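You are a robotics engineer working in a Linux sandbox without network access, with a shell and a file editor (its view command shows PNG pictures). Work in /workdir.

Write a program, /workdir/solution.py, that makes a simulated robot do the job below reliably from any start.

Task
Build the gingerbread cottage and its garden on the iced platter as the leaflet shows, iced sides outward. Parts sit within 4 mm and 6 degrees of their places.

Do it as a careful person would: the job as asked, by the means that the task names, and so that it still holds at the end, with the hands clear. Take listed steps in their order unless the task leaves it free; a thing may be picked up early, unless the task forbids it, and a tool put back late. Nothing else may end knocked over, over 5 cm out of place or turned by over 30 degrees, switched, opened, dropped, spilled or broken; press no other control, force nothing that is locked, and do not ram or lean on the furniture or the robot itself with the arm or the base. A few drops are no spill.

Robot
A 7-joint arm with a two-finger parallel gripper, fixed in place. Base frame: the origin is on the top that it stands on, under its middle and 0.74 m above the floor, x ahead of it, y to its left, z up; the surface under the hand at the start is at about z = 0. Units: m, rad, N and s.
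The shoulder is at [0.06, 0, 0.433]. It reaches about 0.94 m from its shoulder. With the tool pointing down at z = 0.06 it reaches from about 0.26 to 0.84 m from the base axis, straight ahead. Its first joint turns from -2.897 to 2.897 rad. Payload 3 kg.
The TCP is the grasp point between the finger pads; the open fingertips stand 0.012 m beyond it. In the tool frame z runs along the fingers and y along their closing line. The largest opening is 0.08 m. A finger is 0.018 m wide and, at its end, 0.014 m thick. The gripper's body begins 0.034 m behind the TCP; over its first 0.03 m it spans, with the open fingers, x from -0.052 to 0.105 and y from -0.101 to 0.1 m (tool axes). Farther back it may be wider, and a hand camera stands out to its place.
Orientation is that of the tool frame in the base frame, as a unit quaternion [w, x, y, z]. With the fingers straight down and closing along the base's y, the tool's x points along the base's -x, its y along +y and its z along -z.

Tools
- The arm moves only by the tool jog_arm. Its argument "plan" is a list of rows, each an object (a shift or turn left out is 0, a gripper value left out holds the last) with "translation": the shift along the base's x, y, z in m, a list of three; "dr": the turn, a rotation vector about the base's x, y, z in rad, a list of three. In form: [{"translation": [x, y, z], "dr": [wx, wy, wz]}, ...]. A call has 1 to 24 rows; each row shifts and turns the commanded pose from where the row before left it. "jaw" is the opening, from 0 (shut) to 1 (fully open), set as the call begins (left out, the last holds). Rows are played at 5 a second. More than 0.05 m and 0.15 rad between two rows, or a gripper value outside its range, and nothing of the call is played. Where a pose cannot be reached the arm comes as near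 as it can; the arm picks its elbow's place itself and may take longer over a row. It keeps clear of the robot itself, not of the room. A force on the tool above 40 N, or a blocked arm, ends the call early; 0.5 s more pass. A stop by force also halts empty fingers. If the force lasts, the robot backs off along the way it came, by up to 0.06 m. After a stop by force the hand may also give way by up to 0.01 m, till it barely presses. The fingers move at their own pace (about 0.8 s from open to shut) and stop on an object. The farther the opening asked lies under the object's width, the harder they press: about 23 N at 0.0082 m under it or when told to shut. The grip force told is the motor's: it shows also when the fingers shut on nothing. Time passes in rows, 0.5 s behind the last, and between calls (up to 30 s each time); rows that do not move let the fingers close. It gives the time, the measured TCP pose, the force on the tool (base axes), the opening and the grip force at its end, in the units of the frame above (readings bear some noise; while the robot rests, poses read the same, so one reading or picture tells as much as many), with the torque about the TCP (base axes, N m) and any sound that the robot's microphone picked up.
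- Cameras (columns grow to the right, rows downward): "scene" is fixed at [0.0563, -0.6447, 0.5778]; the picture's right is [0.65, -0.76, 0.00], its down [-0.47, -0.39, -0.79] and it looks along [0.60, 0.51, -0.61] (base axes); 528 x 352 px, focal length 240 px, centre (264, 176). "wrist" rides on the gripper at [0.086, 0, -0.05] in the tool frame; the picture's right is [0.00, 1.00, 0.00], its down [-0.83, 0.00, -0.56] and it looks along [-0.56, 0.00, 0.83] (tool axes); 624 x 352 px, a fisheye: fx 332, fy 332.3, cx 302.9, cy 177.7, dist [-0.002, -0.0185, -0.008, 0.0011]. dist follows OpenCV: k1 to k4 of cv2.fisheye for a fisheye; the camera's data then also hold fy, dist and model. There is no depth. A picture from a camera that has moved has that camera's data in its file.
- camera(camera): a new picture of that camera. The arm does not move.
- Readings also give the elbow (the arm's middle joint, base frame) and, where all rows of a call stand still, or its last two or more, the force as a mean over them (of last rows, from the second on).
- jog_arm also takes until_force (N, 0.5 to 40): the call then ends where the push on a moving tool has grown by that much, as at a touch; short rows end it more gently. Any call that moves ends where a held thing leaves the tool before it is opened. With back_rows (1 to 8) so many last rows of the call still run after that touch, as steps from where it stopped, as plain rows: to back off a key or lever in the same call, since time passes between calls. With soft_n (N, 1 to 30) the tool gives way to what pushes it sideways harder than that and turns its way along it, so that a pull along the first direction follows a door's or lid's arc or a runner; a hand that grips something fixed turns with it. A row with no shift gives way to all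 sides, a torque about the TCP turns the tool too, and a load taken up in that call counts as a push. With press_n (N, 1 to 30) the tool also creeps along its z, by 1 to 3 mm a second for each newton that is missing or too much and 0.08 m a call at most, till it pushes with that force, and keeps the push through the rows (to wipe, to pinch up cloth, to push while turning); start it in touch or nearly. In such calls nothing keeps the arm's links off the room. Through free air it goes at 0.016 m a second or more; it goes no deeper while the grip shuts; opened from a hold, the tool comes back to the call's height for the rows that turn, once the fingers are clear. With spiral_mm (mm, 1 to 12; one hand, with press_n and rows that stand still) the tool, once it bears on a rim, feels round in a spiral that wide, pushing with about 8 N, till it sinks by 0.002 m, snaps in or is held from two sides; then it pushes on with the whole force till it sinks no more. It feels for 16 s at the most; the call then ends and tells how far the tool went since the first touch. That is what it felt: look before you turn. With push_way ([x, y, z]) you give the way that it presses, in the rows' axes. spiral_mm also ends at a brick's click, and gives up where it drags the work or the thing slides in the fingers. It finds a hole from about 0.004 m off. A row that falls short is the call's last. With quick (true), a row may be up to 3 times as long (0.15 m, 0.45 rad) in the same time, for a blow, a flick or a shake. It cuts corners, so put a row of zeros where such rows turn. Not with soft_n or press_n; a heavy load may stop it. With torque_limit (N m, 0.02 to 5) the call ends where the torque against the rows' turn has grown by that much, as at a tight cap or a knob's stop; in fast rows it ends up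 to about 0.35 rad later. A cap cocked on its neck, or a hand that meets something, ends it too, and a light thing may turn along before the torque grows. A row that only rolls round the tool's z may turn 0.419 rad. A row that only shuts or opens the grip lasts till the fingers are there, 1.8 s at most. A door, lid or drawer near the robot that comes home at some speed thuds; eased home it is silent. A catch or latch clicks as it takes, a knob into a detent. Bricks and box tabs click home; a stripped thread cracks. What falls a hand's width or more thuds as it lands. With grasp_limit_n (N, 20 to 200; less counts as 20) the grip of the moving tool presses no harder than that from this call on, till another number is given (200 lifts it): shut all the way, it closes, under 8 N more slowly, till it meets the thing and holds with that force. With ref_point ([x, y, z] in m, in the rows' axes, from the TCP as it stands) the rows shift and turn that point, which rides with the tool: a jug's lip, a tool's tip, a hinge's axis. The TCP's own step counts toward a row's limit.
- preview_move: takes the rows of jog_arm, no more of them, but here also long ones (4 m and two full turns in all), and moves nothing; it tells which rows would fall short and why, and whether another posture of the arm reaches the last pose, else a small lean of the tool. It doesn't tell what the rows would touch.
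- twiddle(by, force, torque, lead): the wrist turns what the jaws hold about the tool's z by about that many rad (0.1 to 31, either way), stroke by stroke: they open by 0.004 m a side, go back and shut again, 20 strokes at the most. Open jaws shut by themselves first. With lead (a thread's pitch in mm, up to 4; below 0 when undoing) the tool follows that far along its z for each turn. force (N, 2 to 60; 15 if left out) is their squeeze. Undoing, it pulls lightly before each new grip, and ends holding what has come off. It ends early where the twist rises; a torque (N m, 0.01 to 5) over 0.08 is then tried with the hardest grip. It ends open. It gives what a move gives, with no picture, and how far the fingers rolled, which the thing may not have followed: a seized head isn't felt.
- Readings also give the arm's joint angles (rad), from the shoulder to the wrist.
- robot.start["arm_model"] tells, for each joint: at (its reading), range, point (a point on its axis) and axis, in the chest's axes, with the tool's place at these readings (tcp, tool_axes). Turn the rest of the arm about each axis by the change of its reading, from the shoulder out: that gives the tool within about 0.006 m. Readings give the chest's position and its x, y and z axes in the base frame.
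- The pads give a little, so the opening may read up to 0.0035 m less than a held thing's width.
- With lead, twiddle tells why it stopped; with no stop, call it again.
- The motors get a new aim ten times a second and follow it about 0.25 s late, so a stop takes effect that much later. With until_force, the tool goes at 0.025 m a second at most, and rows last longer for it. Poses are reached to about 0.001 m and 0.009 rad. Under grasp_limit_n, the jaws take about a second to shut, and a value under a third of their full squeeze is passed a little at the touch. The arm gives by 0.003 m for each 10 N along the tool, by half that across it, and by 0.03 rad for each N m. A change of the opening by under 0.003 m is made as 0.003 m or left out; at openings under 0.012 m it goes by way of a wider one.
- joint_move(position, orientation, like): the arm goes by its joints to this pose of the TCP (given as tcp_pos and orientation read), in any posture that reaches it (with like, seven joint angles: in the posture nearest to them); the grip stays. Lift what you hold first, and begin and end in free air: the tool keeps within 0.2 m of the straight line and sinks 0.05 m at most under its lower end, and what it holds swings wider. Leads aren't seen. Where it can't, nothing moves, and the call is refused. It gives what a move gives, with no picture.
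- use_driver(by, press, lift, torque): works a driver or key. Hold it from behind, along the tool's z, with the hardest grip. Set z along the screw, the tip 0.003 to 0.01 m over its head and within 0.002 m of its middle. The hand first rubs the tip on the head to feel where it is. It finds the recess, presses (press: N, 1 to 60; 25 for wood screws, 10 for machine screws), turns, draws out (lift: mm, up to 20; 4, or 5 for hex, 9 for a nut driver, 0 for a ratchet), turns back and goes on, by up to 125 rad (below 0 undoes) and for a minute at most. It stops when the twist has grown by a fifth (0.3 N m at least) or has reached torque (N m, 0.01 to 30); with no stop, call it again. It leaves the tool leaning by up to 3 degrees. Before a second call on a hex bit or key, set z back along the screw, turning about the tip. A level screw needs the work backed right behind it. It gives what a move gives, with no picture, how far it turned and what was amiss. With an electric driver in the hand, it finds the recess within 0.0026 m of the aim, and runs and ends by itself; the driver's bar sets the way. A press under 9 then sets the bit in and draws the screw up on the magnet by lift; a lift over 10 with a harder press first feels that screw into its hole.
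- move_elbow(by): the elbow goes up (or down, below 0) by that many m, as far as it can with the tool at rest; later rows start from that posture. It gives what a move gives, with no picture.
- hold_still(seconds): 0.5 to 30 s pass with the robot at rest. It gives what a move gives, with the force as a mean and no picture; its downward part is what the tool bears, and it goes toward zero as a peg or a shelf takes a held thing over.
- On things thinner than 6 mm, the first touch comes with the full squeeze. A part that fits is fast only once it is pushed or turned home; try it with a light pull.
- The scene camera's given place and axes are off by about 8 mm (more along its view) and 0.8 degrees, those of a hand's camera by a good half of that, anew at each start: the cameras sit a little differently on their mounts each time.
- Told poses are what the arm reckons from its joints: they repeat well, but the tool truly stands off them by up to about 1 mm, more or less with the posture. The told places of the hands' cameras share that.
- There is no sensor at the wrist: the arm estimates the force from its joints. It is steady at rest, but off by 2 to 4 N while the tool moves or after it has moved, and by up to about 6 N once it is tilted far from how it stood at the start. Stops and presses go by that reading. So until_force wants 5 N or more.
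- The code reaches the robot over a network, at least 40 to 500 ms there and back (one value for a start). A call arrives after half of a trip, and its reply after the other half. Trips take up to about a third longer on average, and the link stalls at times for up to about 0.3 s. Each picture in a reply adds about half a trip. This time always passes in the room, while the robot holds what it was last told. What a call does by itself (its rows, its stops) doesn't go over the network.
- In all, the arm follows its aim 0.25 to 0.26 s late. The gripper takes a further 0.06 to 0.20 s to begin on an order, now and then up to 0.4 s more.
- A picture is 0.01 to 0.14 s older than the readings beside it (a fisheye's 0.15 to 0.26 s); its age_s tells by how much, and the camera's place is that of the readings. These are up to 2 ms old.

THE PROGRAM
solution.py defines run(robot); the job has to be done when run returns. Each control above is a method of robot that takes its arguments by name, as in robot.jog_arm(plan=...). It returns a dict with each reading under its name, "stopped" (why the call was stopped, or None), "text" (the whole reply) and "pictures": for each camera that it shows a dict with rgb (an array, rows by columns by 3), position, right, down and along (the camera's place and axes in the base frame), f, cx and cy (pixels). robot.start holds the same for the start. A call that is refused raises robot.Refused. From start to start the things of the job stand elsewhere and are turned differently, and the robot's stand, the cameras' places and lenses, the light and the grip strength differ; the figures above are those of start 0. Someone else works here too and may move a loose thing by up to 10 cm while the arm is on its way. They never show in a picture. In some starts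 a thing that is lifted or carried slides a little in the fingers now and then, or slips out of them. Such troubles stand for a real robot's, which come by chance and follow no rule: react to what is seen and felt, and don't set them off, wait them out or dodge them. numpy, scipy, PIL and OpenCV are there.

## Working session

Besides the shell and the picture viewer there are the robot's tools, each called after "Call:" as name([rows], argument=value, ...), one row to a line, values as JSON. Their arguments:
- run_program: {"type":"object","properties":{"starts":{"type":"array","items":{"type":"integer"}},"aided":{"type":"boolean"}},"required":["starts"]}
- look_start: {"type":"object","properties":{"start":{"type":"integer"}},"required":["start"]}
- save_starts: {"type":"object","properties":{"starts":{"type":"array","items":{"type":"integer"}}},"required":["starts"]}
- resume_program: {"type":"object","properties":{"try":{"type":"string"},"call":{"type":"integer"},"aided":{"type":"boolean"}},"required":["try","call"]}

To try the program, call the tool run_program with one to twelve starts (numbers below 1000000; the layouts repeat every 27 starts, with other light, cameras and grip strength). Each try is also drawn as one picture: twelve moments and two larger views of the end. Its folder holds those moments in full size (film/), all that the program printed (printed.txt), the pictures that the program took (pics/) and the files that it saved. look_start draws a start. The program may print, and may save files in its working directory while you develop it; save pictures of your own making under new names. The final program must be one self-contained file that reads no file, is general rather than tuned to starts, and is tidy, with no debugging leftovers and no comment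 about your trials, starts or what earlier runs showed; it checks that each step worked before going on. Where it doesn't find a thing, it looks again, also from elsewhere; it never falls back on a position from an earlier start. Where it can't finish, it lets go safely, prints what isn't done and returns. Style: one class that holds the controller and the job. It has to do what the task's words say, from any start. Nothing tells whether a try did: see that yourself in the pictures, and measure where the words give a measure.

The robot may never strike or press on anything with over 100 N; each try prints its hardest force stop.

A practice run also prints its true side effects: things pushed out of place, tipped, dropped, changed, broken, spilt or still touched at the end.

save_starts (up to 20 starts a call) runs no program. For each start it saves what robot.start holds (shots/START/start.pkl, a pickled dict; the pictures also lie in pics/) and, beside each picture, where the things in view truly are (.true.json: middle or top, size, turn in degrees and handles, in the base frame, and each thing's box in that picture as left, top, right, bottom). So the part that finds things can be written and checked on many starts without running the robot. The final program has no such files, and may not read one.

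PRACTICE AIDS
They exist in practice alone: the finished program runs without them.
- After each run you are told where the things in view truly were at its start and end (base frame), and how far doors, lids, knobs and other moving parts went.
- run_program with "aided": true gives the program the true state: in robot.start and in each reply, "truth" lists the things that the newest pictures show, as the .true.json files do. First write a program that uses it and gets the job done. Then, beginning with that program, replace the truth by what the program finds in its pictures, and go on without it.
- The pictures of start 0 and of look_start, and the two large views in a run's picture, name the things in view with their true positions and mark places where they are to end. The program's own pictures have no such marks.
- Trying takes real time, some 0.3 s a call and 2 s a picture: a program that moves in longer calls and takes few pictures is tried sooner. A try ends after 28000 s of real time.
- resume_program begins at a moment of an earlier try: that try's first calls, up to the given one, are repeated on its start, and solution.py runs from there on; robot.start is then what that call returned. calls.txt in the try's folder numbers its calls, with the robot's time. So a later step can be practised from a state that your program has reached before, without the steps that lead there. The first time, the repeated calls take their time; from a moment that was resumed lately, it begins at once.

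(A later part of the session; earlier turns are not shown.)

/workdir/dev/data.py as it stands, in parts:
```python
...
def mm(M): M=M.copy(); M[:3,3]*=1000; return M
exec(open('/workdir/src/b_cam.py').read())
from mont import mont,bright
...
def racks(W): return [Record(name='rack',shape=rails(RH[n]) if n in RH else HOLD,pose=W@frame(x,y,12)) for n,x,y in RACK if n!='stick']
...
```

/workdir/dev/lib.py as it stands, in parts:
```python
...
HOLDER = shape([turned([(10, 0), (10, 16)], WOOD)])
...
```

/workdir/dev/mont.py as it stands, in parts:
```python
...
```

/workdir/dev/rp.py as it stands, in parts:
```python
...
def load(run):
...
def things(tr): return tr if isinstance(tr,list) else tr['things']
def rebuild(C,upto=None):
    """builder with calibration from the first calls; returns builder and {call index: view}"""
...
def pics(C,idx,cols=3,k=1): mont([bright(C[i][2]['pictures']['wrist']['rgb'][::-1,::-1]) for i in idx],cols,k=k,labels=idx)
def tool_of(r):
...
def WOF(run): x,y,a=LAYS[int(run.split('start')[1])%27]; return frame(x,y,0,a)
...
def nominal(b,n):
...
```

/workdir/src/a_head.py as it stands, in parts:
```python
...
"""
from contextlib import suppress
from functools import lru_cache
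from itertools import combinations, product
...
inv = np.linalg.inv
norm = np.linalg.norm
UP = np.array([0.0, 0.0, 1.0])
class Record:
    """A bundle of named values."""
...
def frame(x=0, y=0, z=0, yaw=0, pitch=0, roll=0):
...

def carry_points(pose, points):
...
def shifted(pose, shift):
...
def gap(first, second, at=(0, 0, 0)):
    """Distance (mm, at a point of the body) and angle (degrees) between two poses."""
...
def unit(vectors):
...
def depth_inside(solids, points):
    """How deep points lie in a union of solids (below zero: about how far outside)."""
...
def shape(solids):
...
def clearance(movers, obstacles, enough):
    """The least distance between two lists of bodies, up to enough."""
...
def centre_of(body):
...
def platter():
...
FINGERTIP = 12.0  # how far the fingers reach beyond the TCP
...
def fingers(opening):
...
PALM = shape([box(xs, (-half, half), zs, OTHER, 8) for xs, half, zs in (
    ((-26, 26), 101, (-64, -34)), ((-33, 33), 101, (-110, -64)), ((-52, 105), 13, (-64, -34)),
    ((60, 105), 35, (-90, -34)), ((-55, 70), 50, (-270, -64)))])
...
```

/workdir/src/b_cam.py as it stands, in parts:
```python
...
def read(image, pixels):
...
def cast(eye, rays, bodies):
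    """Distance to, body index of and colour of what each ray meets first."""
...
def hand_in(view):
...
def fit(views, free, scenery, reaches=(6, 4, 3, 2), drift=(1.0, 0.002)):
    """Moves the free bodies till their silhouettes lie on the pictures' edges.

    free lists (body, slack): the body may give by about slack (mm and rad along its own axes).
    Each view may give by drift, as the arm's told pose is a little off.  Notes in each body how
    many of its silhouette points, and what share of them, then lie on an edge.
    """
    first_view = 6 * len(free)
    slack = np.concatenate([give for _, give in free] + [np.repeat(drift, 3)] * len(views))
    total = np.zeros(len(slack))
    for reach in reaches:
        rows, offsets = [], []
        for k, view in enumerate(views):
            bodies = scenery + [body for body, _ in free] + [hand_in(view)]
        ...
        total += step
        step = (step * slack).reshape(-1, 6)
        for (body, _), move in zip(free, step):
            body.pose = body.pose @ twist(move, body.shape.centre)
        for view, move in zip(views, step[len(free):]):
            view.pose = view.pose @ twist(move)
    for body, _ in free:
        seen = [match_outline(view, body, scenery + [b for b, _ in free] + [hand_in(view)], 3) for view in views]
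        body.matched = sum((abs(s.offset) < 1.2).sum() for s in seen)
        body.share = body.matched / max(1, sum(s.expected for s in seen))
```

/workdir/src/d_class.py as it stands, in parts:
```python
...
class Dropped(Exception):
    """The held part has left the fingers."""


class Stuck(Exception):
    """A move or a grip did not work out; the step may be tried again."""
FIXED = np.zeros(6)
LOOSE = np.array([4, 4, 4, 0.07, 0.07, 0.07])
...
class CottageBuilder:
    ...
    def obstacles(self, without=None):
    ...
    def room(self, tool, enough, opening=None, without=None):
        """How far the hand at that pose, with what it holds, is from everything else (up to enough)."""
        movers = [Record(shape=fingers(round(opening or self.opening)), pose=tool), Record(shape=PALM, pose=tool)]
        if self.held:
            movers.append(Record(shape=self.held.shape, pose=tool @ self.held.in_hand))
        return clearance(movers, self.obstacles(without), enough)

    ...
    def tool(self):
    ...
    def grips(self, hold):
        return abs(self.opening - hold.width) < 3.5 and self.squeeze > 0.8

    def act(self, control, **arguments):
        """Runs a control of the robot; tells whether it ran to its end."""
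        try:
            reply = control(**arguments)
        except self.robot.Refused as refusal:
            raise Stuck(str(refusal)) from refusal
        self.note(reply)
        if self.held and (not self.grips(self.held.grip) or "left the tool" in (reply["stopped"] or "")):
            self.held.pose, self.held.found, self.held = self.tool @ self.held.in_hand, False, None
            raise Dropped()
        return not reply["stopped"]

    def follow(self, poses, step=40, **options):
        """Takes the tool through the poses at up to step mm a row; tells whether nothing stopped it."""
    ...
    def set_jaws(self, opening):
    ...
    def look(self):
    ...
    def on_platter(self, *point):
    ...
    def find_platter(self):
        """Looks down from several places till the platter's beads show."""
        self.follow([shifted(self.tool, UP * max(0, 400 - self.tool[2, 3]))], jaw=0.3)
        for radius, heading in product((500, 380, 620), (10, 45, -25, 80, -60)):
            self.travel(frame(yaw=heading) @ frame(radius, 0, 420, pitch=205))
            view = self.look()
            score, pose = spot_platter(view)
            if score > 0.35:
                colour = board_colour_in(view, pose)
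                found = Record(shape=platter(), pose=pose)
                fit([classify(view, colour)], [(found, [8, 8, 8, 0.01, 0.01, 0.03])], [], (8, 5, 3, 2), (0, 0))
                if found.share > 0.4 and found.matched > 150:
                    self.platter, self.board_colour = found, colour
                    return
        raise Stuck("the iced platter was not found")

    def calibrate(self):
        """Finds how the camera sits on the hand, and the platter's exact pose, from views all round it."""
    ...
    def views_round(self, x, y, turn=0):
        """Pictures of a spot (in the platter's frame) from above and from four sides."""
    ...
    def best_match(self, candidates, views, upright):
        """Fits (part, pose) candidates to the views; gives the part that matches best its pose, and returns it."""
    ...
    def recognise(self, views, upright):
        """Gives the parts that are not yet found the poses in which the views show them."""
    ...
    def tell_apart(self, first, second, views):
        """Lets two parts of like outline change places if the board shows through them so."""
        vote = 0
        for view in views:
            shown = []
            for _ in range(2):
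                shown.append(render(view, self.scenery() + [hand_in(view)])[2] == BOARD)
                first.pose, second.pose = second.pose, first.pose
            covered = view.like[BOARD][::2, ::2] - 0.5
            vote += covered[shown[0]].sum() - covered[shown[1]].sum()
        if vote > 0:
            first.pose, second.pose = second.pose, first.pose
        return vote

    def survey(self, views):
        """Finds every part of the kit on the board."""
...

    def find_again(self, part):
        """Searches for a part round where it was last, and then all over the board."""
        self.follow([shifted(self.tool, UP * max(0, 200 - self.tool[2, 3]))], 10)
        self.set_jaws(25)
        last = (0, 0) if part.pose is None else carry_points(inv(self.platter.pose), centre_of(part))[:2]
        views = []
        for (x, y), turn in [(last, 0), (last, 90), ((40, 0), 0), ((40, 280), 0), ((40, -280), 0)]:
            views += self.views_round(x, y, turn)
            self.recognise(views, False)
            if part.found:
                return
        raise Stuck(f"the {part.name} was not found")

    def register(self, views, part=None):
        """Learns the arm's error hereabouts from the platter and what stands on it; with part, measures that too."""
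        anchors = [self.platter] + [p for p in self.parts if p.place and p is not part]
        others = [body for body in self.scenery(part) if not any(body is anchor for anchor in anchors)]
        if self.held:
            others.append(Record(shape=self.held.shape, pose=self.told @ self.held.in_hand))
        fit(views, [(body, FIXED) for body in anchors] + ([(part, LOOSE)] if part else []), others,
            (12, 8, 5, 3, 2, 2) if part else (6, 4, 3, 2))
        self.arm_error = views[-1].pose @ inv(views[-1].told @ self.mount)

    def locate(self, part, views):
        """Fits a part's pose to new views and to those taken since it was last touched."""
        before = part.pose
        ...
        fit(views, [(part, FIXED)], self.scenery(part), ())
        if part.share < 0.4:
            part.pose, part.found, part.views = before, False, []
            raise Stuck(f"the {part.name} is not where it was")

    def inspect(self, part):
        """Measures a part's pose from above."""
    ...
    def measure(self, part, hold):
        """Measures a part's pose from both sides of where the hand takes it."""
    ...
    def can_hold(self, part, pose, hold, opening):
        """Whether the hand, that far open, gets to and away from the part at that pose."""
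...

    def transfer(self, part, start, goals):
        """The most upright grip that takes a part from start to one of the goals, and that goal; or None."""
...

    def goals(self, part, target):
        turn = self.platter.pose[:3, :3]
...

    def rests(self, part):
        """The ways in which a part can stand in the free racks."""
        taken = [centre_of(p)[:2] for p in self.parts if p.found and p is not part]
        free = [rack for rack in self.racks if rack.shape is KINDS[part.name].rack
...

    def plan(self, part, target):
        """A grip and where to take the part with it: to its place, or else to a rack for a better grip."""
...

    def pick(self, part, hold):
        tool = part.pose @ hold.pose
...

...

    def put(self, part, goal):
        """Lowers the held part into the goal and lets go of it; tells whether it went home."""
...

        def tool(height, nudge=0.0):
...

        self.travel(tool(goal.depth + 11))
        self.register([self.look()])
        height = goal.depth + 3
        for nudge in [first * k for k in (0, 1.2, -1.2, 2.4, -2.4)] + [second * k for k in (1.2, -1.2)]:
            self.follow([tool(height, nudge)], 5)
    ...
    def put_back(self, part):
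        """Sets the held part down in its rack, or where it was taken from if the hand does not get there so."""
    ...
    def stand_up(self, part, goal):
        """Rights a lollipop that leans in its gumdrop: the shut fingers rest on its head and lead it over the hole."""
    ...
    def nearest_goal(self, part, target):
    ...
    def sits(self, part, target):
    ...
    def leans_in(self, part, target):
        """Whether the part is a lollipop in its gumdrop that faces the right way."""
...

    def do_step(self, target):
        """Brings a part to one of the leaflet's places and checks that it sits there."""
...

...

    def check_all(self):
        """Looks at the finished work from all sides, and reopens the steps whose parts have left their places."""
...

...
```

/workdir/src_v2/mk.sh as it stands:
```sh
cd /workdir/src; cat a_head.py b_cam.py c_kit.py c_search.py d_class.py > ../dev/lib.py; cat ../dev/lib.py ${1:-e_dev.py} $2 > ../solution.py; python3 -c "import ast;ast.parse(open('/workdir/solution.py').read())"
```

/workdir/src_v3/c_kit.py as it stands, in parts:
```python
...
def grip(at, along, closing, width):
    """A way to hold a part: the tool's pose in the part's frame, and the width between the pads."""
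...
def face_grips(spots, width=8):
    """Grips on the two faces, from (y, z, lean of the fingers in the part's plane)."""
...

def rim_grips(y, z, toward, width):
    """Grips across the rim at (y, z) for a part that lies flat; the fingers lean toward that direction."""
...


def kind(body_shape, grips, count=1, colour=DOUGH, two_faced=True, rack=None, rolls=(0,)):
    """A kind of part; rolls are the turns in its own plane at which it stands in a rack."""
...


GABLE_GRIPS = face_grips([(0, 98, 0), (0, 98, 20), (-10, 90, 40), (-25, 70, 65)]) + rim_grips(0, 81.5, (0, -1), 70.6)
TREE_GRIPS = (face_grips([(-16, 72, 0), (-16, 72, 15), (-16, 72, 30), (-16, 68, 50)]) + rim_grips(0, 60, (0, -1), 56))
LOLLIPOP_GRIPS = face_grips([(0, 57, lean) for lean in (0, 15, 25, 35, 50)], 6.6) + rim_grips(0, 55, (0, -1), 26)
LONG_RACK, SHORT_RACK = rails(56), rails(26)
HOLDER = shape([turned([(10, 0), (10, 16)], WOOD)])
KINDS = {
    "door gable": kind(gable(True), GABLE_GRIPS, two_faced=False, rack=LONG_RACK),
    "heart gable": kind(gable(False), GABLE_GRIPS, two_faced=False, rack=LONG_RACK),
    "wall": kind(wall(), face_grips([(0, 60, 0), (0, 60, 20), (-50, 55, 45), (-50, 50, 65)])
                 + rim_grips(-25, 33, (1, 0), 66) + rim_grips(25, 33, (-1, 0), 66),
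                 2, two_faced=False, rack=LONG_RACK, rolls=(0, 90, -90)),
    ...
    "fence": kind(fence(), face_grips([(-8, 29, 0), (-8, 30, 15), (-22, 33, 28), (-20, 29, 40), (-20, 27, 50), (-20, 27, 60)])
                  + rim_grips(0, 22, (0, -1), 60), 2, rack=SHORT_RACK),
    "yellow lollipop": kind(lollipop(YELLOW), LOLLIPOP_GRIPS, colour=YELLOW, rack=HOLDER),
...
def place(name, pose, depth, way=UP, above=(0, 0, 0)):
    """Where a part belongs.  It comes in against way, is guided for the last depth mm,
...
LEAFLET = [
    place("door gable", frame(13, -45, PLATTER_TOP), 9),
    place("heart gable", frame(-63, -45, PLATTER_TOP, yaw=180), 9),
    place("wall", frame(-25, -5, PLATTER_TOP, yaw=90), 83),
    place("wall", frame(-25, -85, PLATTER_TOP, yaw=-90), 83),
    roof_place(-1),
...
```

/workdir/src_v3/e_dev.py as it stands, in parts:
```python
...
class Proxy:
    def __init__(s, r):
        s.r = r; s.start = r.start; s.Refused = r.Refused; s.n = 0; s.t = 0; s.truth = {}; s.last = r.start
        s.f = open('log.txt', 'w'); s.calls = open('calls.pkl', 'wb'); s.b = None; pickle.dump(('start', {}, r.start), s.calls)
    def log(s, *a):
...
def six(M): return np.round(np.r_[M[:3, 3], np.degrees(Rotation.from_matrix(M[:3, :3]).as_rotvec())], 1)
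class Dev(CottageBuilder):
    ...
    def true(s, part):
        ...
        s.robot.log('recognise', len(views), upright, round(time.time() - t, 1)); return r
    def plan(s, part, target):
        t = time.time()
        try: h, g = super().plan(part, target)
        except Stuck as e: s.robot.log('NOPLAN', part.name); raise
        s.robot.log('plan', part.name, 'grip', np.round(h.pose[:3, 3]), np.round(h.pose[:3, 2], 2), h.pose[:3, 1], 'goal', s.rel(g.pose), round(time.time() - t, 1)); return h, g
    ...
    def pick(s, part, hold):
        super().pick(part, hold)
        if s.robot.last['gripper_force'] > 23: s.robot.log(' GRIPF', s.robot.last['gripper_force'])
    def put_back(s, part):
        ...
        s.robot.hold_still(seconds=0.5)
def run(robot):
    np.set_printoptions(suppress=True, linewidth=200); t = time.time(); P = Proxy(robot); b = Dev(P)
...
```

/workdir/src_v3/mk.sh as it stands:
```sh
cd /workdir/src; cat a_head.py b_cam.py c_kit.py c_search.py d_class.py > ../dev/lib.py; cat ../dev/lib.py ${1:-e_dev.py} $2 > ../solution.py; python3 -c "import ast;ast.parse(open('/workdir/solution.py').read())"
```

```bash
cd /workdir; python3 - <<'E'
p='src/c_kit.py'; s=open(p).read()
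a=s.index("def rim_grips"); b=s.index("def kind(")
s=s[:a]+'''def rim_grips(y, z, toward, width, leans=(45, 35, 55, 0)):
    """Grips across the rim for a part that lies flat: the fingers lean toward a direction in its plane and end at (y, z)."""
    grips, toward = [], np.array([0, *toward])
    for lean, face, side in product(np.radians(leans), (1, -1), (1, -1)):
        out = np.array([face, 0, 0])
        along, ahead = toward * np.sin(lean) - out * np.cos(lean), toward * np.cos(lean) + out * np.sin(lean)
        heel = [0, y, z] - 3.2 * out - toward * 7.2 / max(np.tan(lean), 0.4)
        grips.append(grip(heel + 9 * ahead - FINGERTIP * along, along, side * np.cross(out, toward), width))
    return grips


'''+s[b:]
a=s.index("GABLE_GRIPS ="); b=s.index("LONG_RACK, SHORT_RACK")
s=s[:a]+'''GABLE_GRIPS = (face_grips([(0, 98, 0), (0, 98, 20), (-10, 90, 40), (-25, 70, 65)]) + rim_grips(0, 74.5, (0, -1), 70.6)
               + rim_grips(52, 33.3, (-1, 0), 66.6, [0]) + rim_grips(-52, 33.3, (1, 0), 66.6, [0]))
TREE_GRIPS = (face_grips([(-16, 72, 0), (-16, 72, 15), (-16, 72, 30), (-16, 68, 50)]) + rim_grips(0, 52, (0, -1), 56)
              + rim_grips(5, 52.5, (0.57, -0.82), 56, [0]) + rim_grips(-5, 52.5, (-0.57, -0.82), 56, [0]))
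LOLLIPOP_GRIPS = (face_grips([(0, 57, lean) for lean in (0, 15, 25, 35, 50)], 6.6) + rim_grips(0, 47, (0, -1), 26)
                  + rim_grips(0, 24, (0, -1), 5, [0]))
'''+s[b:]
s=s.replace("rim_grips(-25, 33, (1, 0), 66) + rim_grips(25, 33, (-1, 0), 66)","rim_grips(-15, 33, (1, 0), 66) + rim_grips(15, 33, (-1, 0), 66)")
s=s.replace("+ rim_grips(0, 22, (0, -1), 60), 2","+ rim_grips(0, 13, (0, -1), 60) + rim_grips(9, 19.2, (1, 0), 38.5, [0]), 2")
open(p,'w').write(s)

p='src/b_cam.py'; s=open(p).read()
s=s.replace("""    many of its silhouette points, and what share of them, then lie on an edge.""","""    many of its silhouette points should show, and how many and what share of them then lie on an edge.""")
s=s.replace("""        body.matched = sum((abs(s.offset) < 1.2).sum() for s in seen)
        body.share = body.matched / max(1, sum(s.expected for s in seen))""","""        body.matched, body.expected = sum((abs(s.offset) < 1.2).sum() for s in seen), sum(s.expected for s in seen)
        body.share = body.matched / max(1, body.expected)""")
open(p,'w').write(s)

p='src/d_class.py'; s=open(p).read()
s=s.replace("fingers(round(opening or self.opening)), pose=tool)","fingers(round(min(80, opening or self.opening))), pose=tool)")
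s=s.replace("        return vote\n","")

a=s.index("    def find_again"); b=s.index("    def register")
s=s[:a]+'''    def review(self, views):
        """Holds all known parts against the views; notes those that have gone or left their places."""
        known = [part for part in self.parts if part.found]
        before = [part.pose for part in known]
        fit(views, [(self.platter, FIXED)] + [(part, LOOSE) for part in known], self.furniture[1:] + self.racks, (8, 5, 3, 2))
        for part, pose in zip(known, before):
            part.found = part.share > 0.35 or part.expected < 100
            if part.expected < 100 or gap(pose, part.pose, part.shape.centre)[0] < 2:
                part.pose = pose
            else:
                part.views = []
            if part.place and not (part.found and self.sits(part, part.place)):
                part.place = None

    def find_again(self, part):
        """Searches for a part round where it was last, and then all over the board."""
        self.follow([shifted(self.tool, UP * max(0, 200 - self.tool[2, 3]))], 10)
        self.set_jaws(25)
        last = (0, 0) if part.pose is None else carry_points(inv(self.platter.pose), centre_of(part))[:2]
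        views = []
        for (x, y), turn in [(last, 0), (last, 90), ((40, 0), 0), ((40, 280), 0), ((40, -280), 0)]:
            views += self.views_round(x, y, turn)
            self.recognise(views, False)
            self.review(views)
            if part.found:
                return
        raise Stuck(f"the {part.name} was not found")

'''+s[b:]

a=s.index("    def transfer"); b=s.index("    def goals")
s=s[:a]+'''    def holds(self, part, pose):
        return [hold for hold in KINDS[part.name].grips if self.can_hold(part, pose, hold, hold.width + 12)]

    def transfer(self, part, start, holds, goals):
        """The most upright of the grips that takes a part from start to one of the goals, and that goal; or None."""
        options = sorted(product(holds, goals), key=lambda option: (
            not option[0].by_faces, round((option[1].pose @ option[0].pose)[2, 2] + (start @ option[0].pose)[2, 2], 1)))
        return next(((hold, goal) for hold, goal in options if self.can_hold(part, goal.pose, hold, hold.width + 8)), None)

'''+s[b:]

a=s.index("    def plan("); b=s.index("    def pick(")
s=s[:a]+'''    def beds(self, part):
        """Level spots on the board, the platter or empty racks where a part can lie flat, the nearer ones first."""
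        eye = self.on_platter(0, 0, 1e4)
        rays = unit(self.on_platter(*product(range(-190, 205, 3), range(-460, 460, 3), [0])) - eye)
        ground = eye + rays * cast(eye, rays, self.obstacles(part))[0][:, None]
        flat = frame(pitch=-90 * np.sign(part.pose[2, 0])) @ frame(*-part.shape.cloud.mean(0))
        spots = [self.platter.pose @ frame(*spot) for spot in product(range(-80, 161, 20), range(-330, 331, 30), [0], range(0, 360, 30))]
        compass = [[1, 1, 0, -1, -1, -1, 0, 1], [0, 1, 1, 1, 0, -1, -1, -1]]
        for spot in sorted(spots, key=lambda spot: norm(spot[:3, 3] - centre_of(part)) + self.rng.uniform(0, 150)):
            near = ground[(abs(ground[:, :2] - spot[:2, 3]) < part.shape.radius).all(1)]
            under = near[depth_inside(part.shape.solids, carry_points(inv(spot @ flat), near) * (0, 1, 1)) > -3]
            top = under[:, 2].max()
            if top < 40 and ((under[under[:, 2] > top - 2.5, :2] - spot[:2, 3]) @ compass).max(0).min() > 10:
                yield place(part.name, shifted(spot @ flat, UP * (top + 4 - spot[2, 3])), 3)

    def plan(self, part, goals):
        """A grip and where to take the part with it: to a goal, or else to a rack or a clear spot for a better grip."""
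        holds = self.holds(part, part.pose)
        if found := self.transfer(part, part.pose, holds, goals):
            return found
        rests = [rest for rest in self.rests(part) if self.transfer(part, rest.pose, self.holds(part, rest.pose), goals)]
        if found := self.transfer(part, part.pose, holds, rests):
            return found
        onward = [hold for hold in KINDS[part.name].grips if not hold.by_faces and self.transfer(part, part.pose, [hold], goals + rests)]
        for bed in self.beds(part) if holds and onward else ():
            if any(all(self.can_hold(part, shifted(bed.pose, off), hold, hold.width + 12) for off in product((4, -4), (4, -4), [0]))
                   for hold in onward) and (found := self.transfer(part, part.pose, holds, [bed])):
                return found
        raise Stuck(f"no grip takes the {part.name} to its place")

'''+s[b:]

s=s.replace('''    def put(self, part, goal):''','''    def check_hold(self, view):
        """Measures how a part that is held by its rim sits in the fingers, for it may swivel there."""
        part, hand = self.held, hand_in(view).pose
        swivels = [hand @ frame(z=8, pitch=pitch) @ frame(z=-8) @ part.in_hand for pitch in (0, -7, 7, -15, 15)]
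        self.best_match(product([part], swivels), [view], False)
        if part.share > 0.4:
            part.in_hand = inv(hand) @ part.pose

    def put(self, part, goal):''')
s=s.replace('''        self.register([self.look()])
        height = goal.depth + 3
''','''        view = self.look()
        if not part.grip.by_faces:
            self.check_hold(view)
        self.register([view])
        height = goal.depth + 3
''')

a=s.index("    def do_step")
s=s[:a]+'''    def in_the_way(self, part, target):
        """The uppermost other part that bars the way to one of the leaflet's places, if any."""
        goal = self.goals(part, target)[0]
        path = [Record(shape=part.shape, pose=shifted(goal.pose, goal.way * height)) for height in (6, 20, 45)]
        barring = [other for other in self.parts if other is not part and clearance(path, [other], 0) < -2.5]
        return max(barring, key=lambda other: centre_of(other)[2], default=None)

    def move(self, part, goals):
        hold, goal = self.plan(part, goals)
        self.measure(part, hold)
        self.pick(part, hold)
        if not self.put(part, goal):
            raise Stuck(f"the {part.name} does not go home")

    def advance(self, target):
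        """Does the next thing that one of the leaflet's steps needs, and looks at what came of it."""
        if self.held:
            self.put_back(self.held)
        for part in self.parts:
            if not part.found:
                self.find_again(part)
                return
        spot = self.on_platter(*target.pose[:3, 3])
        part = min((p for p in self.parts if p.name == target.name and not p.place),
                   key=lambda p: (norm(p.pose[:3, 3] - spot) > 30, gap(p.pose, p.home)[0] < 10, norm(centre_of(p)[:2])))
        if self.leans_in(part, target):
            self.stand_up(part, self.nearest_goal(part, target))
        elif not self.sits(part, target):
            if other := self.in_the_way(part, target):
                while other.place and (above := self.in_the_way(other, other.place)) and centre_of(above)[2] > centre_of(other)[2]:
                    other = above
                self.move(other, list(self.rests(other)))
                self.inspect(other)
                return
            self.move(part, self.goals(part, target))
        self.inspect(part)
        if self.sits(part, target):
            part.place, part.views = target, []

    def open_steps(self):
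        return [target for target in LEAFLET if not any(part.place is target for part in self.parts)]

    def assemble(self):
        """Works through the leaflet's steps, always at the first one that is open, and checks the whole at the end."""
        tries, reason = Counter(), "it does not stay there"
        while steps := self.open_steps():
            tries[steps[0]] += 1
            if tries[steps[0]] > 18:
                raise Stuck(f"the {steps[0].name} did not get to its place: {reason}")
            try:
                self.advance(steps[0])
                if not self.open_steps():
                    self.set_jaws(25)
                    self.review(self.views_round(0, 0))
            except (Dropped, Stuck) as trouble:
                reason = trouble

    def build(self):
        try:
            self.find_platter()
            self.survey(self.calibrate())
            self.assemble()
        except Stuck as trouble:
            print("Stopped:", trouble)
        with suppress(Dropped, Stuck):
            if self.held:
                self.put_back(self.held)
        with suppress(Dropped, Stuck):
            self.follow([shifted(self.tool, UP * max(0, 260 - self.tool[2, 3]))], 10)
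        if self.open_steps():
            print("Not in place:", ", ".join(target.name for target in self.open_steps()))
'''
s=s.replace('''        """The ways in which a part can stand in the free racks."""
''','''        """The ways in which a part can stand in the free racks, or else lie where it was found."""
        if not KINDS[part.name].rack:
            yield place(part.name, part.home, 5)
''')
s=s.replace('''"""The held part has left the fingers."""''','''"""The held part has left the fingers."""''').replace("raise Dropped()",'raise Dropped("it slipped from the fingers")')
open(p,'w').write(s)
p='src/a_head.py'; s=open(p).read()
s=s.replace("from contextlib import suppress\n","from collections import Counter\nfrom contextlib import suppress\n")
open(p,'w').write(s)

p='src/e_dev.py'; s=open(p).read()
s=s.replace("def plan(s, part, target):","def plan(s, part, goals):").replace("super().plan(part, target)","super().plan(part, goals)").replace("s.robot.log('NOPLAN', part.name); raise","s.robot.log('NOPLAN', part.name, len(s.holds(part, part.pose)), round(time.time() - t, 1)); raise")
a=s.index("    def check_all"); b=s.index("def run(")
s=s[:a]+'''    def review(s, views):
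        was = [bool(p.place) for p in s.parts]; super().review(views)
        s.robot.log('REVIEW', ' '.join(f"{p.name[:4]}:{getattr(p, 'share', 0):.2f}/{getattr(p, 'expected', 0)}" + ('' if p.found else '!LOST') + ('!OFF' if w and not p.place else '') for p, w in zip(s.parts, was)))
        s.robot.hold_still(seconds=0.5)
    def check_hold(s, view):
        a = s.held.in_hand; super().check_hold(view); s.robot.log(' HOLD', six(s.held.in_hand @ inv(a)), s.held.matched, round(s.held.share, 2), s.opening, s.squeeze)
    def advance(s, target):
        try: super().advance(target)
        except (Stuck, Dropped) as e: s.robot.log('TROUBLE', repr(e)); raise
'''+s[b:]
open(p,'w').write(s)
E
sh src/mk.sh; cd dev; cat > t32.py <<'E'
exec(open('rp.py').read())
for name,k in KINDS.items():
    out=[]
    for h in k.grips:
        if h.by_faces or h.pose[0,2]>0: continue
        body=Record(shape=k.shape,pose=np.eye(4))
        out.append((round(float(clearance([Record(shape=fingers(round(h.width+4)),pose=h.pose)],[body],3)),1),round(float(clearance([Record(shape=PALM,pose=h.pose)],[body],9)),1)))
    print(name,out)
C=load('025_start2'); b=rebuild(C); nominal(b,0)
p=b.parts[0]; M=frame(8,-117.2,35); M[:3,:3]=Rotation.from_rotvec(np.radians([7.4,89.6,-7.1])).as_matrix(); p.pose=b.platter.pose@M
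for k in range(3):
    t=time.time(); h,g=b.plan(p,b.goals(p,LEAFLET[0])); print(round(time.time()-t,1),six(h.pose),six(inv(b.platter.pose)@g.pose),np.round((inv(b.platter.pose)@g.pose)[:3,2],2)); p.pose=g.pose
    if b.sits(p,LEAFLET[0]): break
nominal(b,13)
for p,t in zip(b.parts,LEAFLET): print(p.name,getattr(b.in_the_way(p,t),'name',None),end='; ')
for n in range(13): nominal(b,n); print(getattr(b.in_the_way(b.parts[n],LEAFLET[n]),'name',None),end=' ')
E
OMP_NUM_THREADS=1 python3 t32.py
```

```text
door gable [(1.4, 9.0), (1.4, 9.0), (1.3, 9.0), (1.3, 9.0), (1.4, 9.0), (1.4, 9.0), (0.9, 9.0), (0.9, 9.0), (1.8, 9.0), (1.8, 9.0), (1.8, 9.0), (1.8, 9.0)]
heart gable [(1.4, 9.0), (1.4, 9.0), (1.3, 9.0), (1.3, 9.0), (1.4, 9.0), (1.4, 9.0), (0.9, 9.0), (0.9, 9.0), (1.8, 9.0), (1.8, 9.0), (1.8, 9.0), (1.8, 9.0)]
wall [(2.0, 9.0), (2.0, 9.0), (2.0, 9.0), (2.0, 9.0), (2.0, 9.0), (2.0, 9.0), (2.0, 9.0), (2.0, 9.0), (2.0, 9.0), (2.0, 9.0), (2.0, 9.0), (2.0, 9.0), (2.0, 9.0), (2.0, 9.0), (2.0, 9.0), (2.0, 9.0)]
roof []
candy stick []
forked tree [(2.0, 9.0), (2.0, 9.0), (2.0, 9.0), (2.0, 9.0), (2.0, 9.0), (2.0, 9.0), (2.0, 9.0), (2.0, 9.0), (1.9, 9.0), (1.9, 9.0), (1.9, 9.0), (1.9, 9.0)]
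arched tree [(2.0, 9.0), (2.0, 9.0), (2.0, 9.0), (2.0, 9.0), (2.0, 9.0), (2.0, 9.0), (2.0, 9.0), (2.0, 9.0), (1.9, 9.0), (1.9, 9.0), (1.9, 9.0), (1.9, 9.0)]
fence [(2.0, 9.0), (2.0, 9.0), (2.0, 9.0), (2.0, 9.0), (2.0, 9.0), (2.0, 9.0), (2.0, 9.0), (2.0, 9.0), (1.7, 9.0), (1.7, 9.0)]
yellow lollipop [(1.9, 9.0), (1.9, 9.0), (2.0, 9.0), (2.0, 9.0), (1.9, 9.0), (1.9, 9.0), (1.9, 9.0), (1.9, 9.0), (1.2, 9.0), (1.2, 9.0)]
pink lollipop [(1.9, 9.0), (1.9, 9.0), (2.0, 9.0), (2.0, 9.0), (1.9, 9.0), (1.9, 9.0), (1.9, 9.0), (1.9, 9.0), (1.2, 9.0), (1.2, 9.0)]
7.5 [-8.8 61.  33.3 69.3 69.3 69.3] [ 83.4  -8.9  36.8  23.5  87.8 -23.5] [ 0.87 -0.5   0.  ]
0.5 [-11.6   0.   83.8 166.3   0.   68.9] [ 13. -45.  24.   0.  -0.  -0.] [-0. -0.  1.]
door gable candy stick; heart gable candy stick; wall roof; wall roof; roof None; roof None; candy stick None; forked tree arched tree; arched tree None; fence None; fence None; yellow lollipop None; pink lollipop None; None None None None None None None None None None None None None 
```

```bash
cd /workdir; python3 - <<'E'
p='src/d_class.py'; s=open(p).read()
s=s.replace('''                while other.place and (above := self.in_the_way(other, other.place)) and centre_of(above)[2] > centre_of(other)[2]:
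                    other = above
''','')
s=s.replace('''            if part.place and not (part.found and self.sits(part, part.place)):
                part.place = None

    def find_again''','''        for part in [part for part in known if part.place]:
            if not (part.found and self.sits(part, part.place)) or KINDS[part.name].rack is HOLDER:
                with suppress(Stuck):
                    self.inspect(part)
            if not (part.found and self.sits(part, part.place)):
                part.place = None

    def find_again''')
s=s.replace('''        if part.share < 0.4:
            part.pose, part.found, part.views = before, False, []
''','''        part.found = part.share > 0.37
        if not part.found:
            part.pose, part.place, part.views = before, None, []
''')
open(p,'w').write(s)
E
cat > src/x5.py <<'E'

def run(robot):
    np.set_printoptions(suppress=True, linewidth=200); P = Proxy(robot); b = Dev(P)
    try:
        b.find_platter(); b.calibrate(); nominal(b); b.parts[0].found=False; b.parts[0].pose=b.platter.pose@frame(13,-70,50)
        del LEAFLET[1:]
        b.assemble()
    except BaseException: P.log(traceback.format_exc()); print('EXC')
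    P.log('end')
E
cat src/x0.py src/x5.py > src/xx.py; sh src/mk.sh e_dev.py xx.py
```

```text
(no output)
```

Call:
resume_program(try="runs/025_start2", call=64, aided=true)

```text
start 2: the program crashed; ended at 135 s after 0 calls; force stops 0; side effects: none; picture: runs/026_start2/film.png
truly, at the start (base frame, m): gingerbread door gable middle [0.515, -0.1, 0.071], turned 90.0 degrees; gingerbread heart gable middle [0.435, -0.1, 0.071], turned 90.0 degrees; gingerbread wall middle [0.52, 0.435, 0.045], turned 90.0 degrees; gingerbread wall middle [0.6, 0.435, 0.045], turned 90.0 degrees; gingerbread roof middle [0.6, -0.1, 0.053], turned 90.0 degrees; gingerbread roof middle [0.68, -0.1, 0.053], turned 90.0 degrees; striped candy stick middle [0.685, 0.185, 0.027], turned 179.0 degrees; forked gingerbread tree middle [0.435, 0.395, 0.056], turned 90.0 degrees; arched gingerbread tree middle [0.435, 0.5, 0.056], turned 90.0 degrees; gingerbread fence middle [0.68, 0.395, 0.031], turned 90.0 degrees; gingerbread fence middle [0.68, 0.5, 0.031], turned 90.0 degrees; yellow flower lollipop middle [0.52, 0.545, 0.046], turned 90.0 degrees; pink flower lollipop middle [0.6, 0.545, 0.046], turned 90.0 degrees; iced platter middle [0.52, 0.185, 0.025], turned 90.0 degrees; gingerbread cottage leaflet middle [0.252, 0.15, 0.133], turned 93.0 degrees; green pastry board middle [0.56, 0.185, 0.014], turned 90.0 degrees
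truly, at the end (base frame, m): gingerbread door gable middle [0.586, 0.058, 0.036], turned 81.0 degrees; gingerbread heart gable middle [0.435, -0.1, 0.071], turned 90.0 degrees; gingerbread wall middle [0.52, 0.435, 0.045], turned 90.0 degrees; gingerbread wall middle [0.6, 0.435, 0.045], turned 90.0 degrees; gingerbread roof middle [0.6, -0.1, 0.053], turned 90.0 degrees; gingerbread roof middle [0.68, -0.1, 0.053], turned 90.0 degrees; striped candy stick middle [0.685, 0.185, 0.027], turned 179.0 degrees; forked gingerbread tree middle [0.435, 0.395, 0.056], turned 90.0 degrees; arched gingerbread tree middle [0.435, 0.5, 0.056], turned 90.0 degrees; gingerbread fence middle [0.68, 0.395, 0.031], turned 90.0 degrees; iced platter middle [0.52, 0.185, 0.025], turned 90.0 degrees; green pastry board middle [0.56, 0.185, 0.014], turned 90.0 degrees; gingerbread cottage leaflet middle [0.252, 0.15, 0.133], turned 93.0 degrees
Traceback (most recent call last):
  File "solution.py", line 1474, in run
    np.set_printoptions(suppress=True, linewidth=200); P = Proxy(robot); b = Dev(P)
                                                                             ~~~^^^
  File "solution.py", line 693, in __init__
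    self.camera_to_tool = inv(make_view(start["pictures"]["wrist"], self.mount).told) @ self.told
                                        ~~~~~~~~~~~~~~~~~^^^^^^^^^
KeyError: 'wrist'
```

```bash
cd /workdir; python3 - <<'E'
p='src/e_dev.py'; s=open(p).read()
s=s.replace("        s.f = open('log.txt', 'w')","        if 'wrist' not in s.start['pictures']: s.start = dict(s.start, pictures=r.camera(camera='wrist')['pictures'])\n        s.f = open('log.txt', 'w')")
open(p,'w').write(s)
E
sh src/mk.sh e_dev.py xx.py
```

```text
(no output)
```

Call:
resume_program(try="runs/025_start2", call=64, aided=true)

```text
start 2: the program ran to its end; ended at 577 s after 211 calls; force stops 0; side effects: none; picture: runs/027_start2/film.png
truly, at the start (base frame, m): gingerbread door gable middle [0.515, -0.1, 0.071], turned 90.0 degrees; gingerbread heart gable middle [0.435, -0.1, 0.071], turned 90.0 degrees; gingerbread wall middle [0.52, 0.435, 0.045], turned 90.0 degrees; gingerbread wall middle [0.6, 0.435, 0.045], turned 90.0 degrees; gingerbread roof middle [0.6, -0.1, 0.053], turned 90.0 degrees; gingerbread roof middle [0.68, -0.1, 0.053], turned 90.0 degrees; striped candy stick middle [0.685, 0.185, 0.027], turned 179.0 degrees; forked gingerbread tree middle [0.435, 0.395, 0.056], turned 90.0 degrees; arched gingerbread tree middle [0.435, 0.5, 0.056], turned 90.0 degrees; gingerbread fence middle [0.68, 0.395, 0.031], turned 90.0 degrees; gingerbread fence middle [0.68, 0.5, 0.031], turned 90.0 degrees; yellow flower lollipop middle [0.52, 0.545, 0.046], turned 90.0 degrees; pink flower lollipop middle [0.6, 0.545, 0.046], turned 90.0 degrees; iced platter middle [0.52, 0.185, 0.025], turned 90.0 degrees; gingerbread cottage leaflet middle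 [0.252, 0.15, 0.133], turned 93.0 degrees; green pastry board middle [0.56, 0.185, 0.014], turned 90.0 degrees
truly, at the end (base frame, m): gingerbread door gable middle [0.564, 0.052, 0.034], turned 96.0 degrees; gingerbread heart gable middle [0.435, -0.1, 0.071], turned 90.0 degrees; gingerbread wall middle [0.52, 0.435, 0.045], turned 90.0 degrees; gingerbread roof middle [0.6, -0.1, 0.053], turned 90.0 degrees; gingerbread roof middle [0.68, -0.1, 0.053], turned 90.0 degrees; striped candy stick middle [0.685, 0.185, 0.027], turned 180.0 degrees; forked gingerbread tree middle [0.435, 0.395, 0.056], turned 90.0 degrees; arched gingerbread tree middle [0.435, 0.5, 0.056], turned 90.0 degrees; iced platter middle [0.52, 0.185, 0.025], turned 90.0 degrees; green pastry board middle [0.56, 0.185, 0.014], turned 90.0 degrees; gingerbread cottage leaflet middle [0.252, 0.15, 0.133], turned 93.0 degrees
EXC
```

```bash
cd /workdir; cat runs/027_start2/log.txt | cut -c1-230
```

```text
[22 171] cal 5 [ 0.3 -0.5 -9.9 -0.2  0.6  0.2] [521.  186.2  -0.2  -0.   -0.   -0.1] [72. 71. 54.] [ 0.5  0.3 -0.5]
[22 171] LOST door gable
[38 196]  found door gable [   8.2 -117.2   35.6    7.3   89.9   -7.3] 1643 0.81 true [  65. -128.   36.] y81.0 t90
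[38 196] recognise 5 False 8.5
[38 196] REVIEW door:0.82/2029 hear:0.78/720 wall:0.73/519 wall:0.84/497 roof:0.76/435 roof:0.77/498 cand:0.92/395 fork:0.74/457 arch:0.59/375 fenc:0.70/283 fenc:0.76/217 yell:0.49/92 pink:0.60/102
[39 207] plan door gable grip [-9. 61. 33.] [ 1. -0.  0.] [0. 0. 1.] goal [ 83.4 -38.9  36.8  23.5  87.8 -23.5] 3.6
[44 222]  meas door gable [   8.3 -117.6   35.6    7.    90.    -7.5] d [ 0.  -0.3  0.2 -0.1  0.1 -0.3] 425 0.73 arm [-0.5  0.   0.1] true [  65. -128.   36.] y81.0 t90
[50 234] TROUBLE Stuck('the fingers did not close on the door gable')
[50 234] plan door gable grip [-9. 61. 33.] [ 1. -0.  0.] [0. 0. 1.] goal [ 83.4  -8.9  36.8  23.5  87.8 -23.5] 3.0
[54 242]  meas door gable [   6.  -117.8   32.2   16.    84.8    1.3] d [ 3.4 -0.5 -2.3  0.3 -4.  11.7] 457 0.86 arm [-0.4 -0.1  0.2] true [  63. -129.   36.] y81.0 t86
[60 254] TROUBLE Stuck('the fingers did not close on the door gable')
[60 254] plan door gable grip [-9. 61. 33.] [ 1. -0.  0.] [0. 0. 1.] goal [ 83.4 -38.9  36.8  23.5  87.8 -23.5] 3.9
[64 263]  meas door gable [   5.7 -121.    31.5   14.2   84.7    4. ] d [ 0.  -3.4  0.2 -2.9  0.1  0.7] 500 0.81 arm [ 0.  -0.3  0.3] true [  63. -129.   36.] y84.0 t86
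[70 275] TROUBLE Stuck('the fingers did not close on the door gable')
[70 275] plan door gable grip [-9. 61. 33.] [ 1. -0.  0.] [0. 0. 1.] goal [ 83.4 -38.9  36.8  23.5  87.8 -23.5] 2.4
[74 283]  meas door gable [   5.5 -121.5   31.7   14.7   84.8    4.5] d [-0.3 -0.4 -0.2  0.   0.3  0.6] 466 0.76 arm [0.1 0.1 0.1] true [  63. -130.   36.] y84.0 t86
[80 294] TROUBLE Stuck('the fingers did not close on the door gable')
[80 294] plan door gable grip [-9. 61. 33.] [ 1. -0.  0.] [0. 0. 1.] goal [ 83.4  -8.9  36.8  23.5  87.8 -23.5] 5.9
[84 306]  meas door gable [   5.5 -121.4   31.7   14.8   84.8    4.2] d [ 0.   0.1  0.   0.3 -0.1 -0.1] 486 0.79 arm [0.1 0.1 0.2] true [  63. -130.   36.] y84.0 t86
[90 318] TROUBLE Stuck('the fingers did not close on the door gable')
[90 318] plan door gable grip [-9. 61. 33.] [ 1. -0.  0.] [0. 0. 1.] goal [ 83.4 -38.9  36.8  23.5  87.8 -23.5] 5.7
[94 328]  meas door gable [   5.4 -121.2   31.7   15.1   84.9    4. ] d [ 0.   0.1 -0.1  0.3  0.1  0.1] 476 0.77 arm [0.1 0.4 0.3] true [  62. -130.   36.] y83.0 t86
[100 340] TROUBLE Stuck('the fingers did not close on the door gable')
[100 340] plan door gable grip [-9. 61. 33.] [ 1. -0.  0.] [0. 0. 1.] goal [ 83.4  -8.9  36.8  23.5  87.8 -23.5] 3.2
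[104 349]  meas door gable [   4.8 -122.    32.1   16.4   85.3    4.3] d [-0.6 -0.7 -0.5  0.7  0.5  0.9] 471 0.76 arm [0.1 0.4 0.4] true [  62. -132.   36.] y83.0 t87
[110 360] TROUBLE Stuck('the fingers did not close on the door gable')
[110 360] plan door gable grip [-9. 61. 33.] [ 1. -0.  0.] [0. 0. 1.] goal [ 83.4 -38.9  36.8  23.5  87.8 -23.5] 3.4
[114 369]  meas door gable [   2.9 -123.8   31.9   16.4   85.4    6.8] d [-0.4 -2.1 -1.6 -1.5  0.4  1.7] 471 0.77 arm [0.3 0.3 0.4] true [  60. -132.   36.] y84.0 t87
[120 381] TROUBLE Stuck('the fingers did not close on the door gable')
[120 381] plan door gable grip [-9. 61. 33.] [ 1. -0.  0.] [0. 0. 1.] goal [ 83.4 -38.9  36.8  23.5  87.8 -23.5] 2.2
[124 389]  meas door gable [   0.9 -125.1   31.7   15.8   85.5    8.1] d [-0.3 -1.5 -1.9 -1.2  0.2  0.4] 480 0.79 arm [0.2 0.3 0.2] true [  58. -132.   36.] y85.0 t87
[130 401] TROUBLE Stuck('the fingers did not close on the door gable')
[130 401] plan door gable grip [-9. 61. 33.] [ 1. -0.  0.] [0. 0. 1.] goal [ 83.4 -38.9  36.8  23.5  87.8 -23.5] 2.5
[134 408]  meas door gable [  -1.2 -126.4   31.6   14.7   85.6    9.1] d [-0.4 -1.4 -1.9 -1.3  0.3 -0. ] 459 0.75 arm [0.1 0.4 0.2] true [  56. -132.   35.] y87.0 t86
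[140 420] TROUBLE Stuck('the fingers did not close on the door gable')
[140 420] plan door gable grip [-9. 61. 33.] [ 1. -0.  0.] [0. 0. 1.] goal [ 83.4 -38.9  36.8  23.5  87.8 -23.5] 2.8
[144 428]  meas door gable [  -3.1 -128.    30.9   13.3   85.5    9.9] d [ 0.1 -1.8 -1.8 -1.4 -0.1 -0.3] 453 0.76 arm [0.3 0.3 0.3] true [  54. -132.   35.] y88.0 t86
[150 440] TROUBLE Stuck('the fingers did not close on the door gable')
[150 440] plan door gable grip [-9. 61. 33.] [ 1. -0.  0.] [0. 0. 1.] goal [ 83.4  -8.9  36.8  23.5  87.8 -23.5] 3.7
[154 449]  meas door gable [  -4.7 -129.6   30.6   11.9   85.5   10.7] d [-0.3 -1.8 -1.5 -1.4  0.2 -0.4] 469 0.77 arm [-0.1  0.2  0.4] true [  53. -132.   35.] y90.0 t86
[160 461] TROUBLE Stuck('the fingers did not close on the door gable')
[160 461] plan door gable grip [-9. 61. 33.] [ 1. -0.  0.] [0. 0. 1.] goal [ 83.4  -8.9  36.8  23.5  87.8 -23.5] 7.1
[164 473]  meas door gable [  -6.4 -131.2   30.1   10.6   85.4   11.3] d [-0.1 -1.7 -1.7 -1.3  0.  -0.4] 477 0.78 arm [-0.1  0.1  0.3] true [  51. -132.   35.] y91.0 t86
[170 485] TROUBLE Stuck('the fingers did not close on the door gable')
[170 485] plan door gable grip [-9. 61. 33.] [ 1. -0.  0.] [0. 0. 1.] goal [ 83.4  -8.9  36.8  23.5  87.8 -23.5] 5.9
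[174 496]  meas door gable [  -8.1 -132.6   29.8    9.5   85.4   12.1] d [-0.2 -1.4 -1.7 -1.3  0.1 -0.2] 488 0.8 arm [0.2 0.1 0.4] true [  49. -132.   35.] y92.0 t86
[180 508] TROUBLE Stuck('the fingers did not close on the door gable')
[180 508] plan door gable grip [-9. 61. 33.] [ 1. -0.  0.] [0. 0. 1.] goal [ 83.4 -38.9  36.8  23.5  87.8 -23.5] 5.8
[184 519]  meas door gable [ -10.4 -133.9   29.4    8.5   85.3   12.6] d [-0.  -1.3 -2.4 -0.9  0.1 -0.3] 484 0.79 arm [-0.3  0.4  0.2] true [  47. -133.   35.] y93.0 t85
[190 531] TROUBLE Stuck('the fingers did not close on the door gable')
[190 531] plan door gable grip [-9. 61. 33.] [ 1. -0.  0.] [0. 0. 1.] goal [ 83.4 -38.9  36.8  23.5  87.8 -23.5] 5.6
[194 542]  meas door gable [ -11.8 -135.2   29.2    7.8   85.4   13. ] d [-0.2 -1.2 -1.5 -0.7  0.2 -0.2] 477 0.78 arm [-0.1  0.4  0.2] true [  46. -133.   34.] y94.0 t85
[200 554] TROUBLE Stuck('the fingers did not close on the door gable')
[200 554] plan door gable grip [-9. 61. 33.] [ 1. -0.  0.] [0. 0. 1.] goal [ 83.4  -8.9  36.8  23.5  87.8 -23.5] 5.9
[204 565]  meas door gable [ -13.  -136.9   28.8    6.6   85.3   13.6] d [-0.1 -1.7 -1.3 -1.1  0.  -0.3] 490 0.8 arm [-0.1  0.2 -0. ] true [  44. -134.   34.] y95.0 t85
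[210 577] TROUBLE Stuck('the fingers did not close on the door gable')
[210 577] Traceback (most recent call last):
  File "solution.py", line 1479, in run
    b.assemble()
    ~~~~~~~~~~^^
  File "solution.py", line 1365, in assemble
    raise Stuck(f"the {steps[0].name} did not get to its place: {reason}")
<run_path>.Stuck: the door gable did not get to its place: the fingers did not close on the door gable

[210 577] end
```

```bash
cd /workdir/dev; cat > t39.py <<'E'
exec(open('rp.py').read())
C=load(sys.argv[1]); W=WOF(sys.argv[1])
for i in range(int(sys.argv[2]),int(sys.argv[3])):
    n,k,r=C[i]
    if isinstance(r,str) or 'tcp_pos' not in r: print(i,n); continue
    T=inv(W)@tool_of(r); c=[t for t in things(r['truth']) if sys.argv[4] in t['name']]
    t=min(c,key=lambda t:norm(np.array(t['centre'])*1000-tool_of(r)[:3,3])) if c else None
    print(i,len(k.get('plan',[])),k.get('jaw',''),np.round(T[:3,3],1),np.round(T[:3,2],2),'op',round(r['opening']*1000,1),r['gripper_force'],r['wrist_force'],(np.round(carry_points(inv(W),np.array(t['centre'])*1000)),t['yaw'],t['tilt']) if t else '',(r['stopped'] or '')[:60])
E
python3 t39.py 027_start2 44 60 door; python3 - <<'E'
exec(open('rp.py').read())
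C=load('027_start2'); pics(C,[42,44,52,54],2)
E
```

```text
44 camera
45 3 1.0 [ -2.3 -53.   99.9] [-0. -0. -1.] op 79.9 0.1 [-1.9, -0.1, -1.0] (array([  66., -127.,   36.]), 81.0, 90) 
46 6  [ 52.  -62.3  78.7] [-0.01 -0.   -1.  ] op 79.9 0.2 [-0.9, 0.9, 0.9] (array([  66., -127.,   36.]), 81.0, 90) 
47 8  [ 52.2 -61.6  44.8] [-0. -0. -1.] op 79.9 0.1 [-0.2, 0.8, -1.4] (array([  66., -127.,   36.]), 81.0, 90) 
48 3 0 [ 52.6 -61.5  44.5] [-0.01 -0.   -1.  ] op 62.7 16.4 [-0.6, 1.0, -0.6] (array([  64., -127.,   36.]), 81.0, 89) 
49 3 0.9324999999999999 [ 52.5 -61.5  44.4] [-0.01 -0.   -1.  ] op 74.6 0.1 [-0.7, 1.2, -0.7] (array([  64., -128.,   36.]), 81.0, 86) 
50 6  [ 52.9 -61.8  79.1] [-0.01 -0.   -1.  ] op 74.6 0.1 [0.0, -0.4, -0.3] (array([  64., -128.,   36.]), 81.0, 86) 
51 6  [106.6 -71.   99.1] [-0.01 -0.   -1.  ] op 74.6 0.0 [-0.8, 0.8, -1.2] (array([  64., -128.,   36.]), 81.0, 86) 
52 camera
53 10  [ -2.4 -52.8  99.3] [-0. -0. -1.] op 74.6 0.1 [-2.1, -0.4, -0.6] (array([  64., -128.,   36.]), 81.0, 86) 
54 camera
55 3 1.0 [ -2.2 -52.7  99.4] [-0. -0. -1.] op 79.5 0.1 [-2.5, -0.5, -0.4] (array([  64., -128.,   36.]), 81.0, 86) 
56 6  [ 45.3 -71.6  89.4] [ 0.1   0.18 -0.98] op 79.5 0.0 [-0.5, 0.9, -0.6] (array([  64., -128.,   36.]), 81.0, 86) 
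57 8  [ 48.6 -65.1  55.3] [ 0.1   0.18 -0.98] op 79.5 0.1 [-0.2, 1.0, 0.7] (array([  64., -128.,   36.]), 81.0, 86) 
58 3 0 [ 48.6 -65.2  55.1] [ 0.1   0.18 -0.98] op 62.0 17.3 [0.1, 0.9, 0.8] (array([  64., -128.,   36.]), 84.0, 86) 
59 3 0.9324999999999999 [ 48.6 -65.2  55.1] [ 0.1   0.18 -0.98] op 74.2 0.1 [-0.1, 1.2, 0.6] (array([  64., -128.,   36.]), 84.0, 86) 
```

View /workdir/v.png

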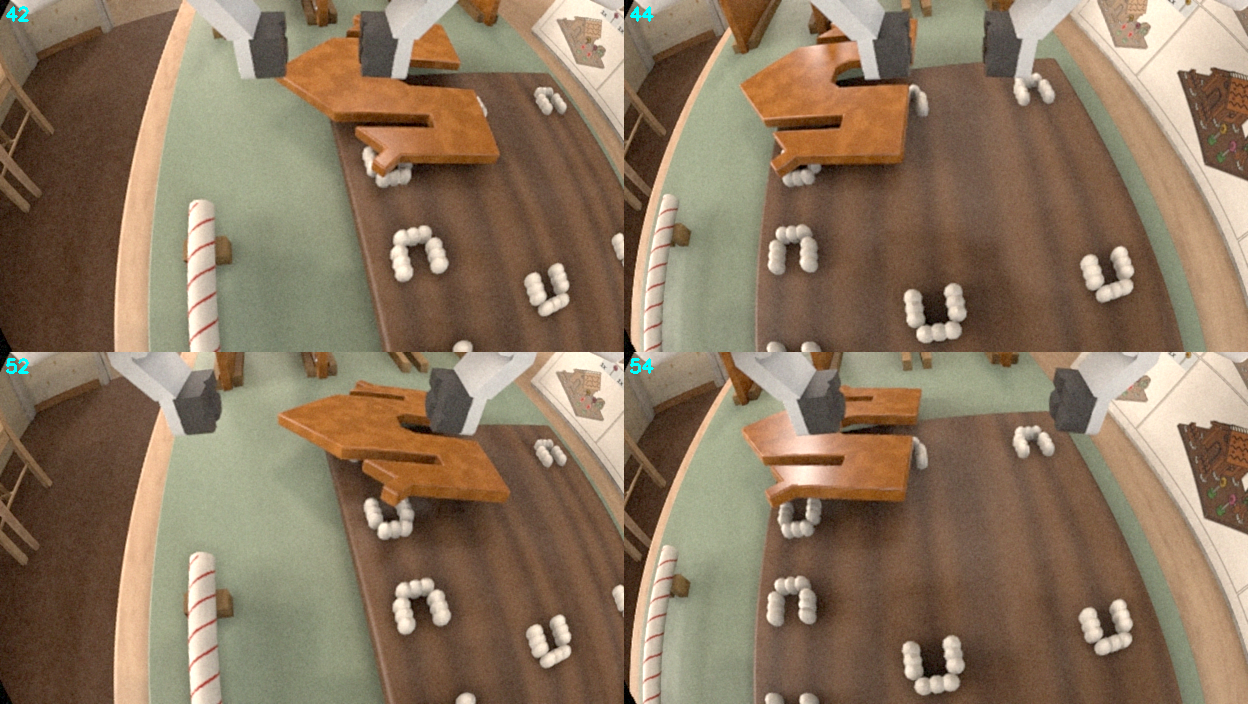

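```bash
cd /workdir; python3 - <<'E'
p='src/d_class.py'; s=open(p).read()
s=s.replace("return abs(self.opening - hold.width) < 3.5 and self.squeeze > 0.8","return max(0.45 * hold.width, hold.width - 8) < self.opening < hold.width + 3.5 and self.squeeze > 0.8")
open(p,'w').write(s)
p='src/e_dev.py'; s=open(p).read()
s=s.replace("        if s.robot.last['gripper_force'] > 23: s.robot.log(' GRIPF', s.robot.last['gripper_force'])","        if s.robot.last['gripper_force'] > 23 or not hold.by_faces: s.robot.log(' GRIPF', s.robot.last['gripper_force'], s.opening, s.true(part))")
open(p,'w').write(s)
E
sh src/mk.sh e_dev.py xx.py
```

```text
(no output)
```

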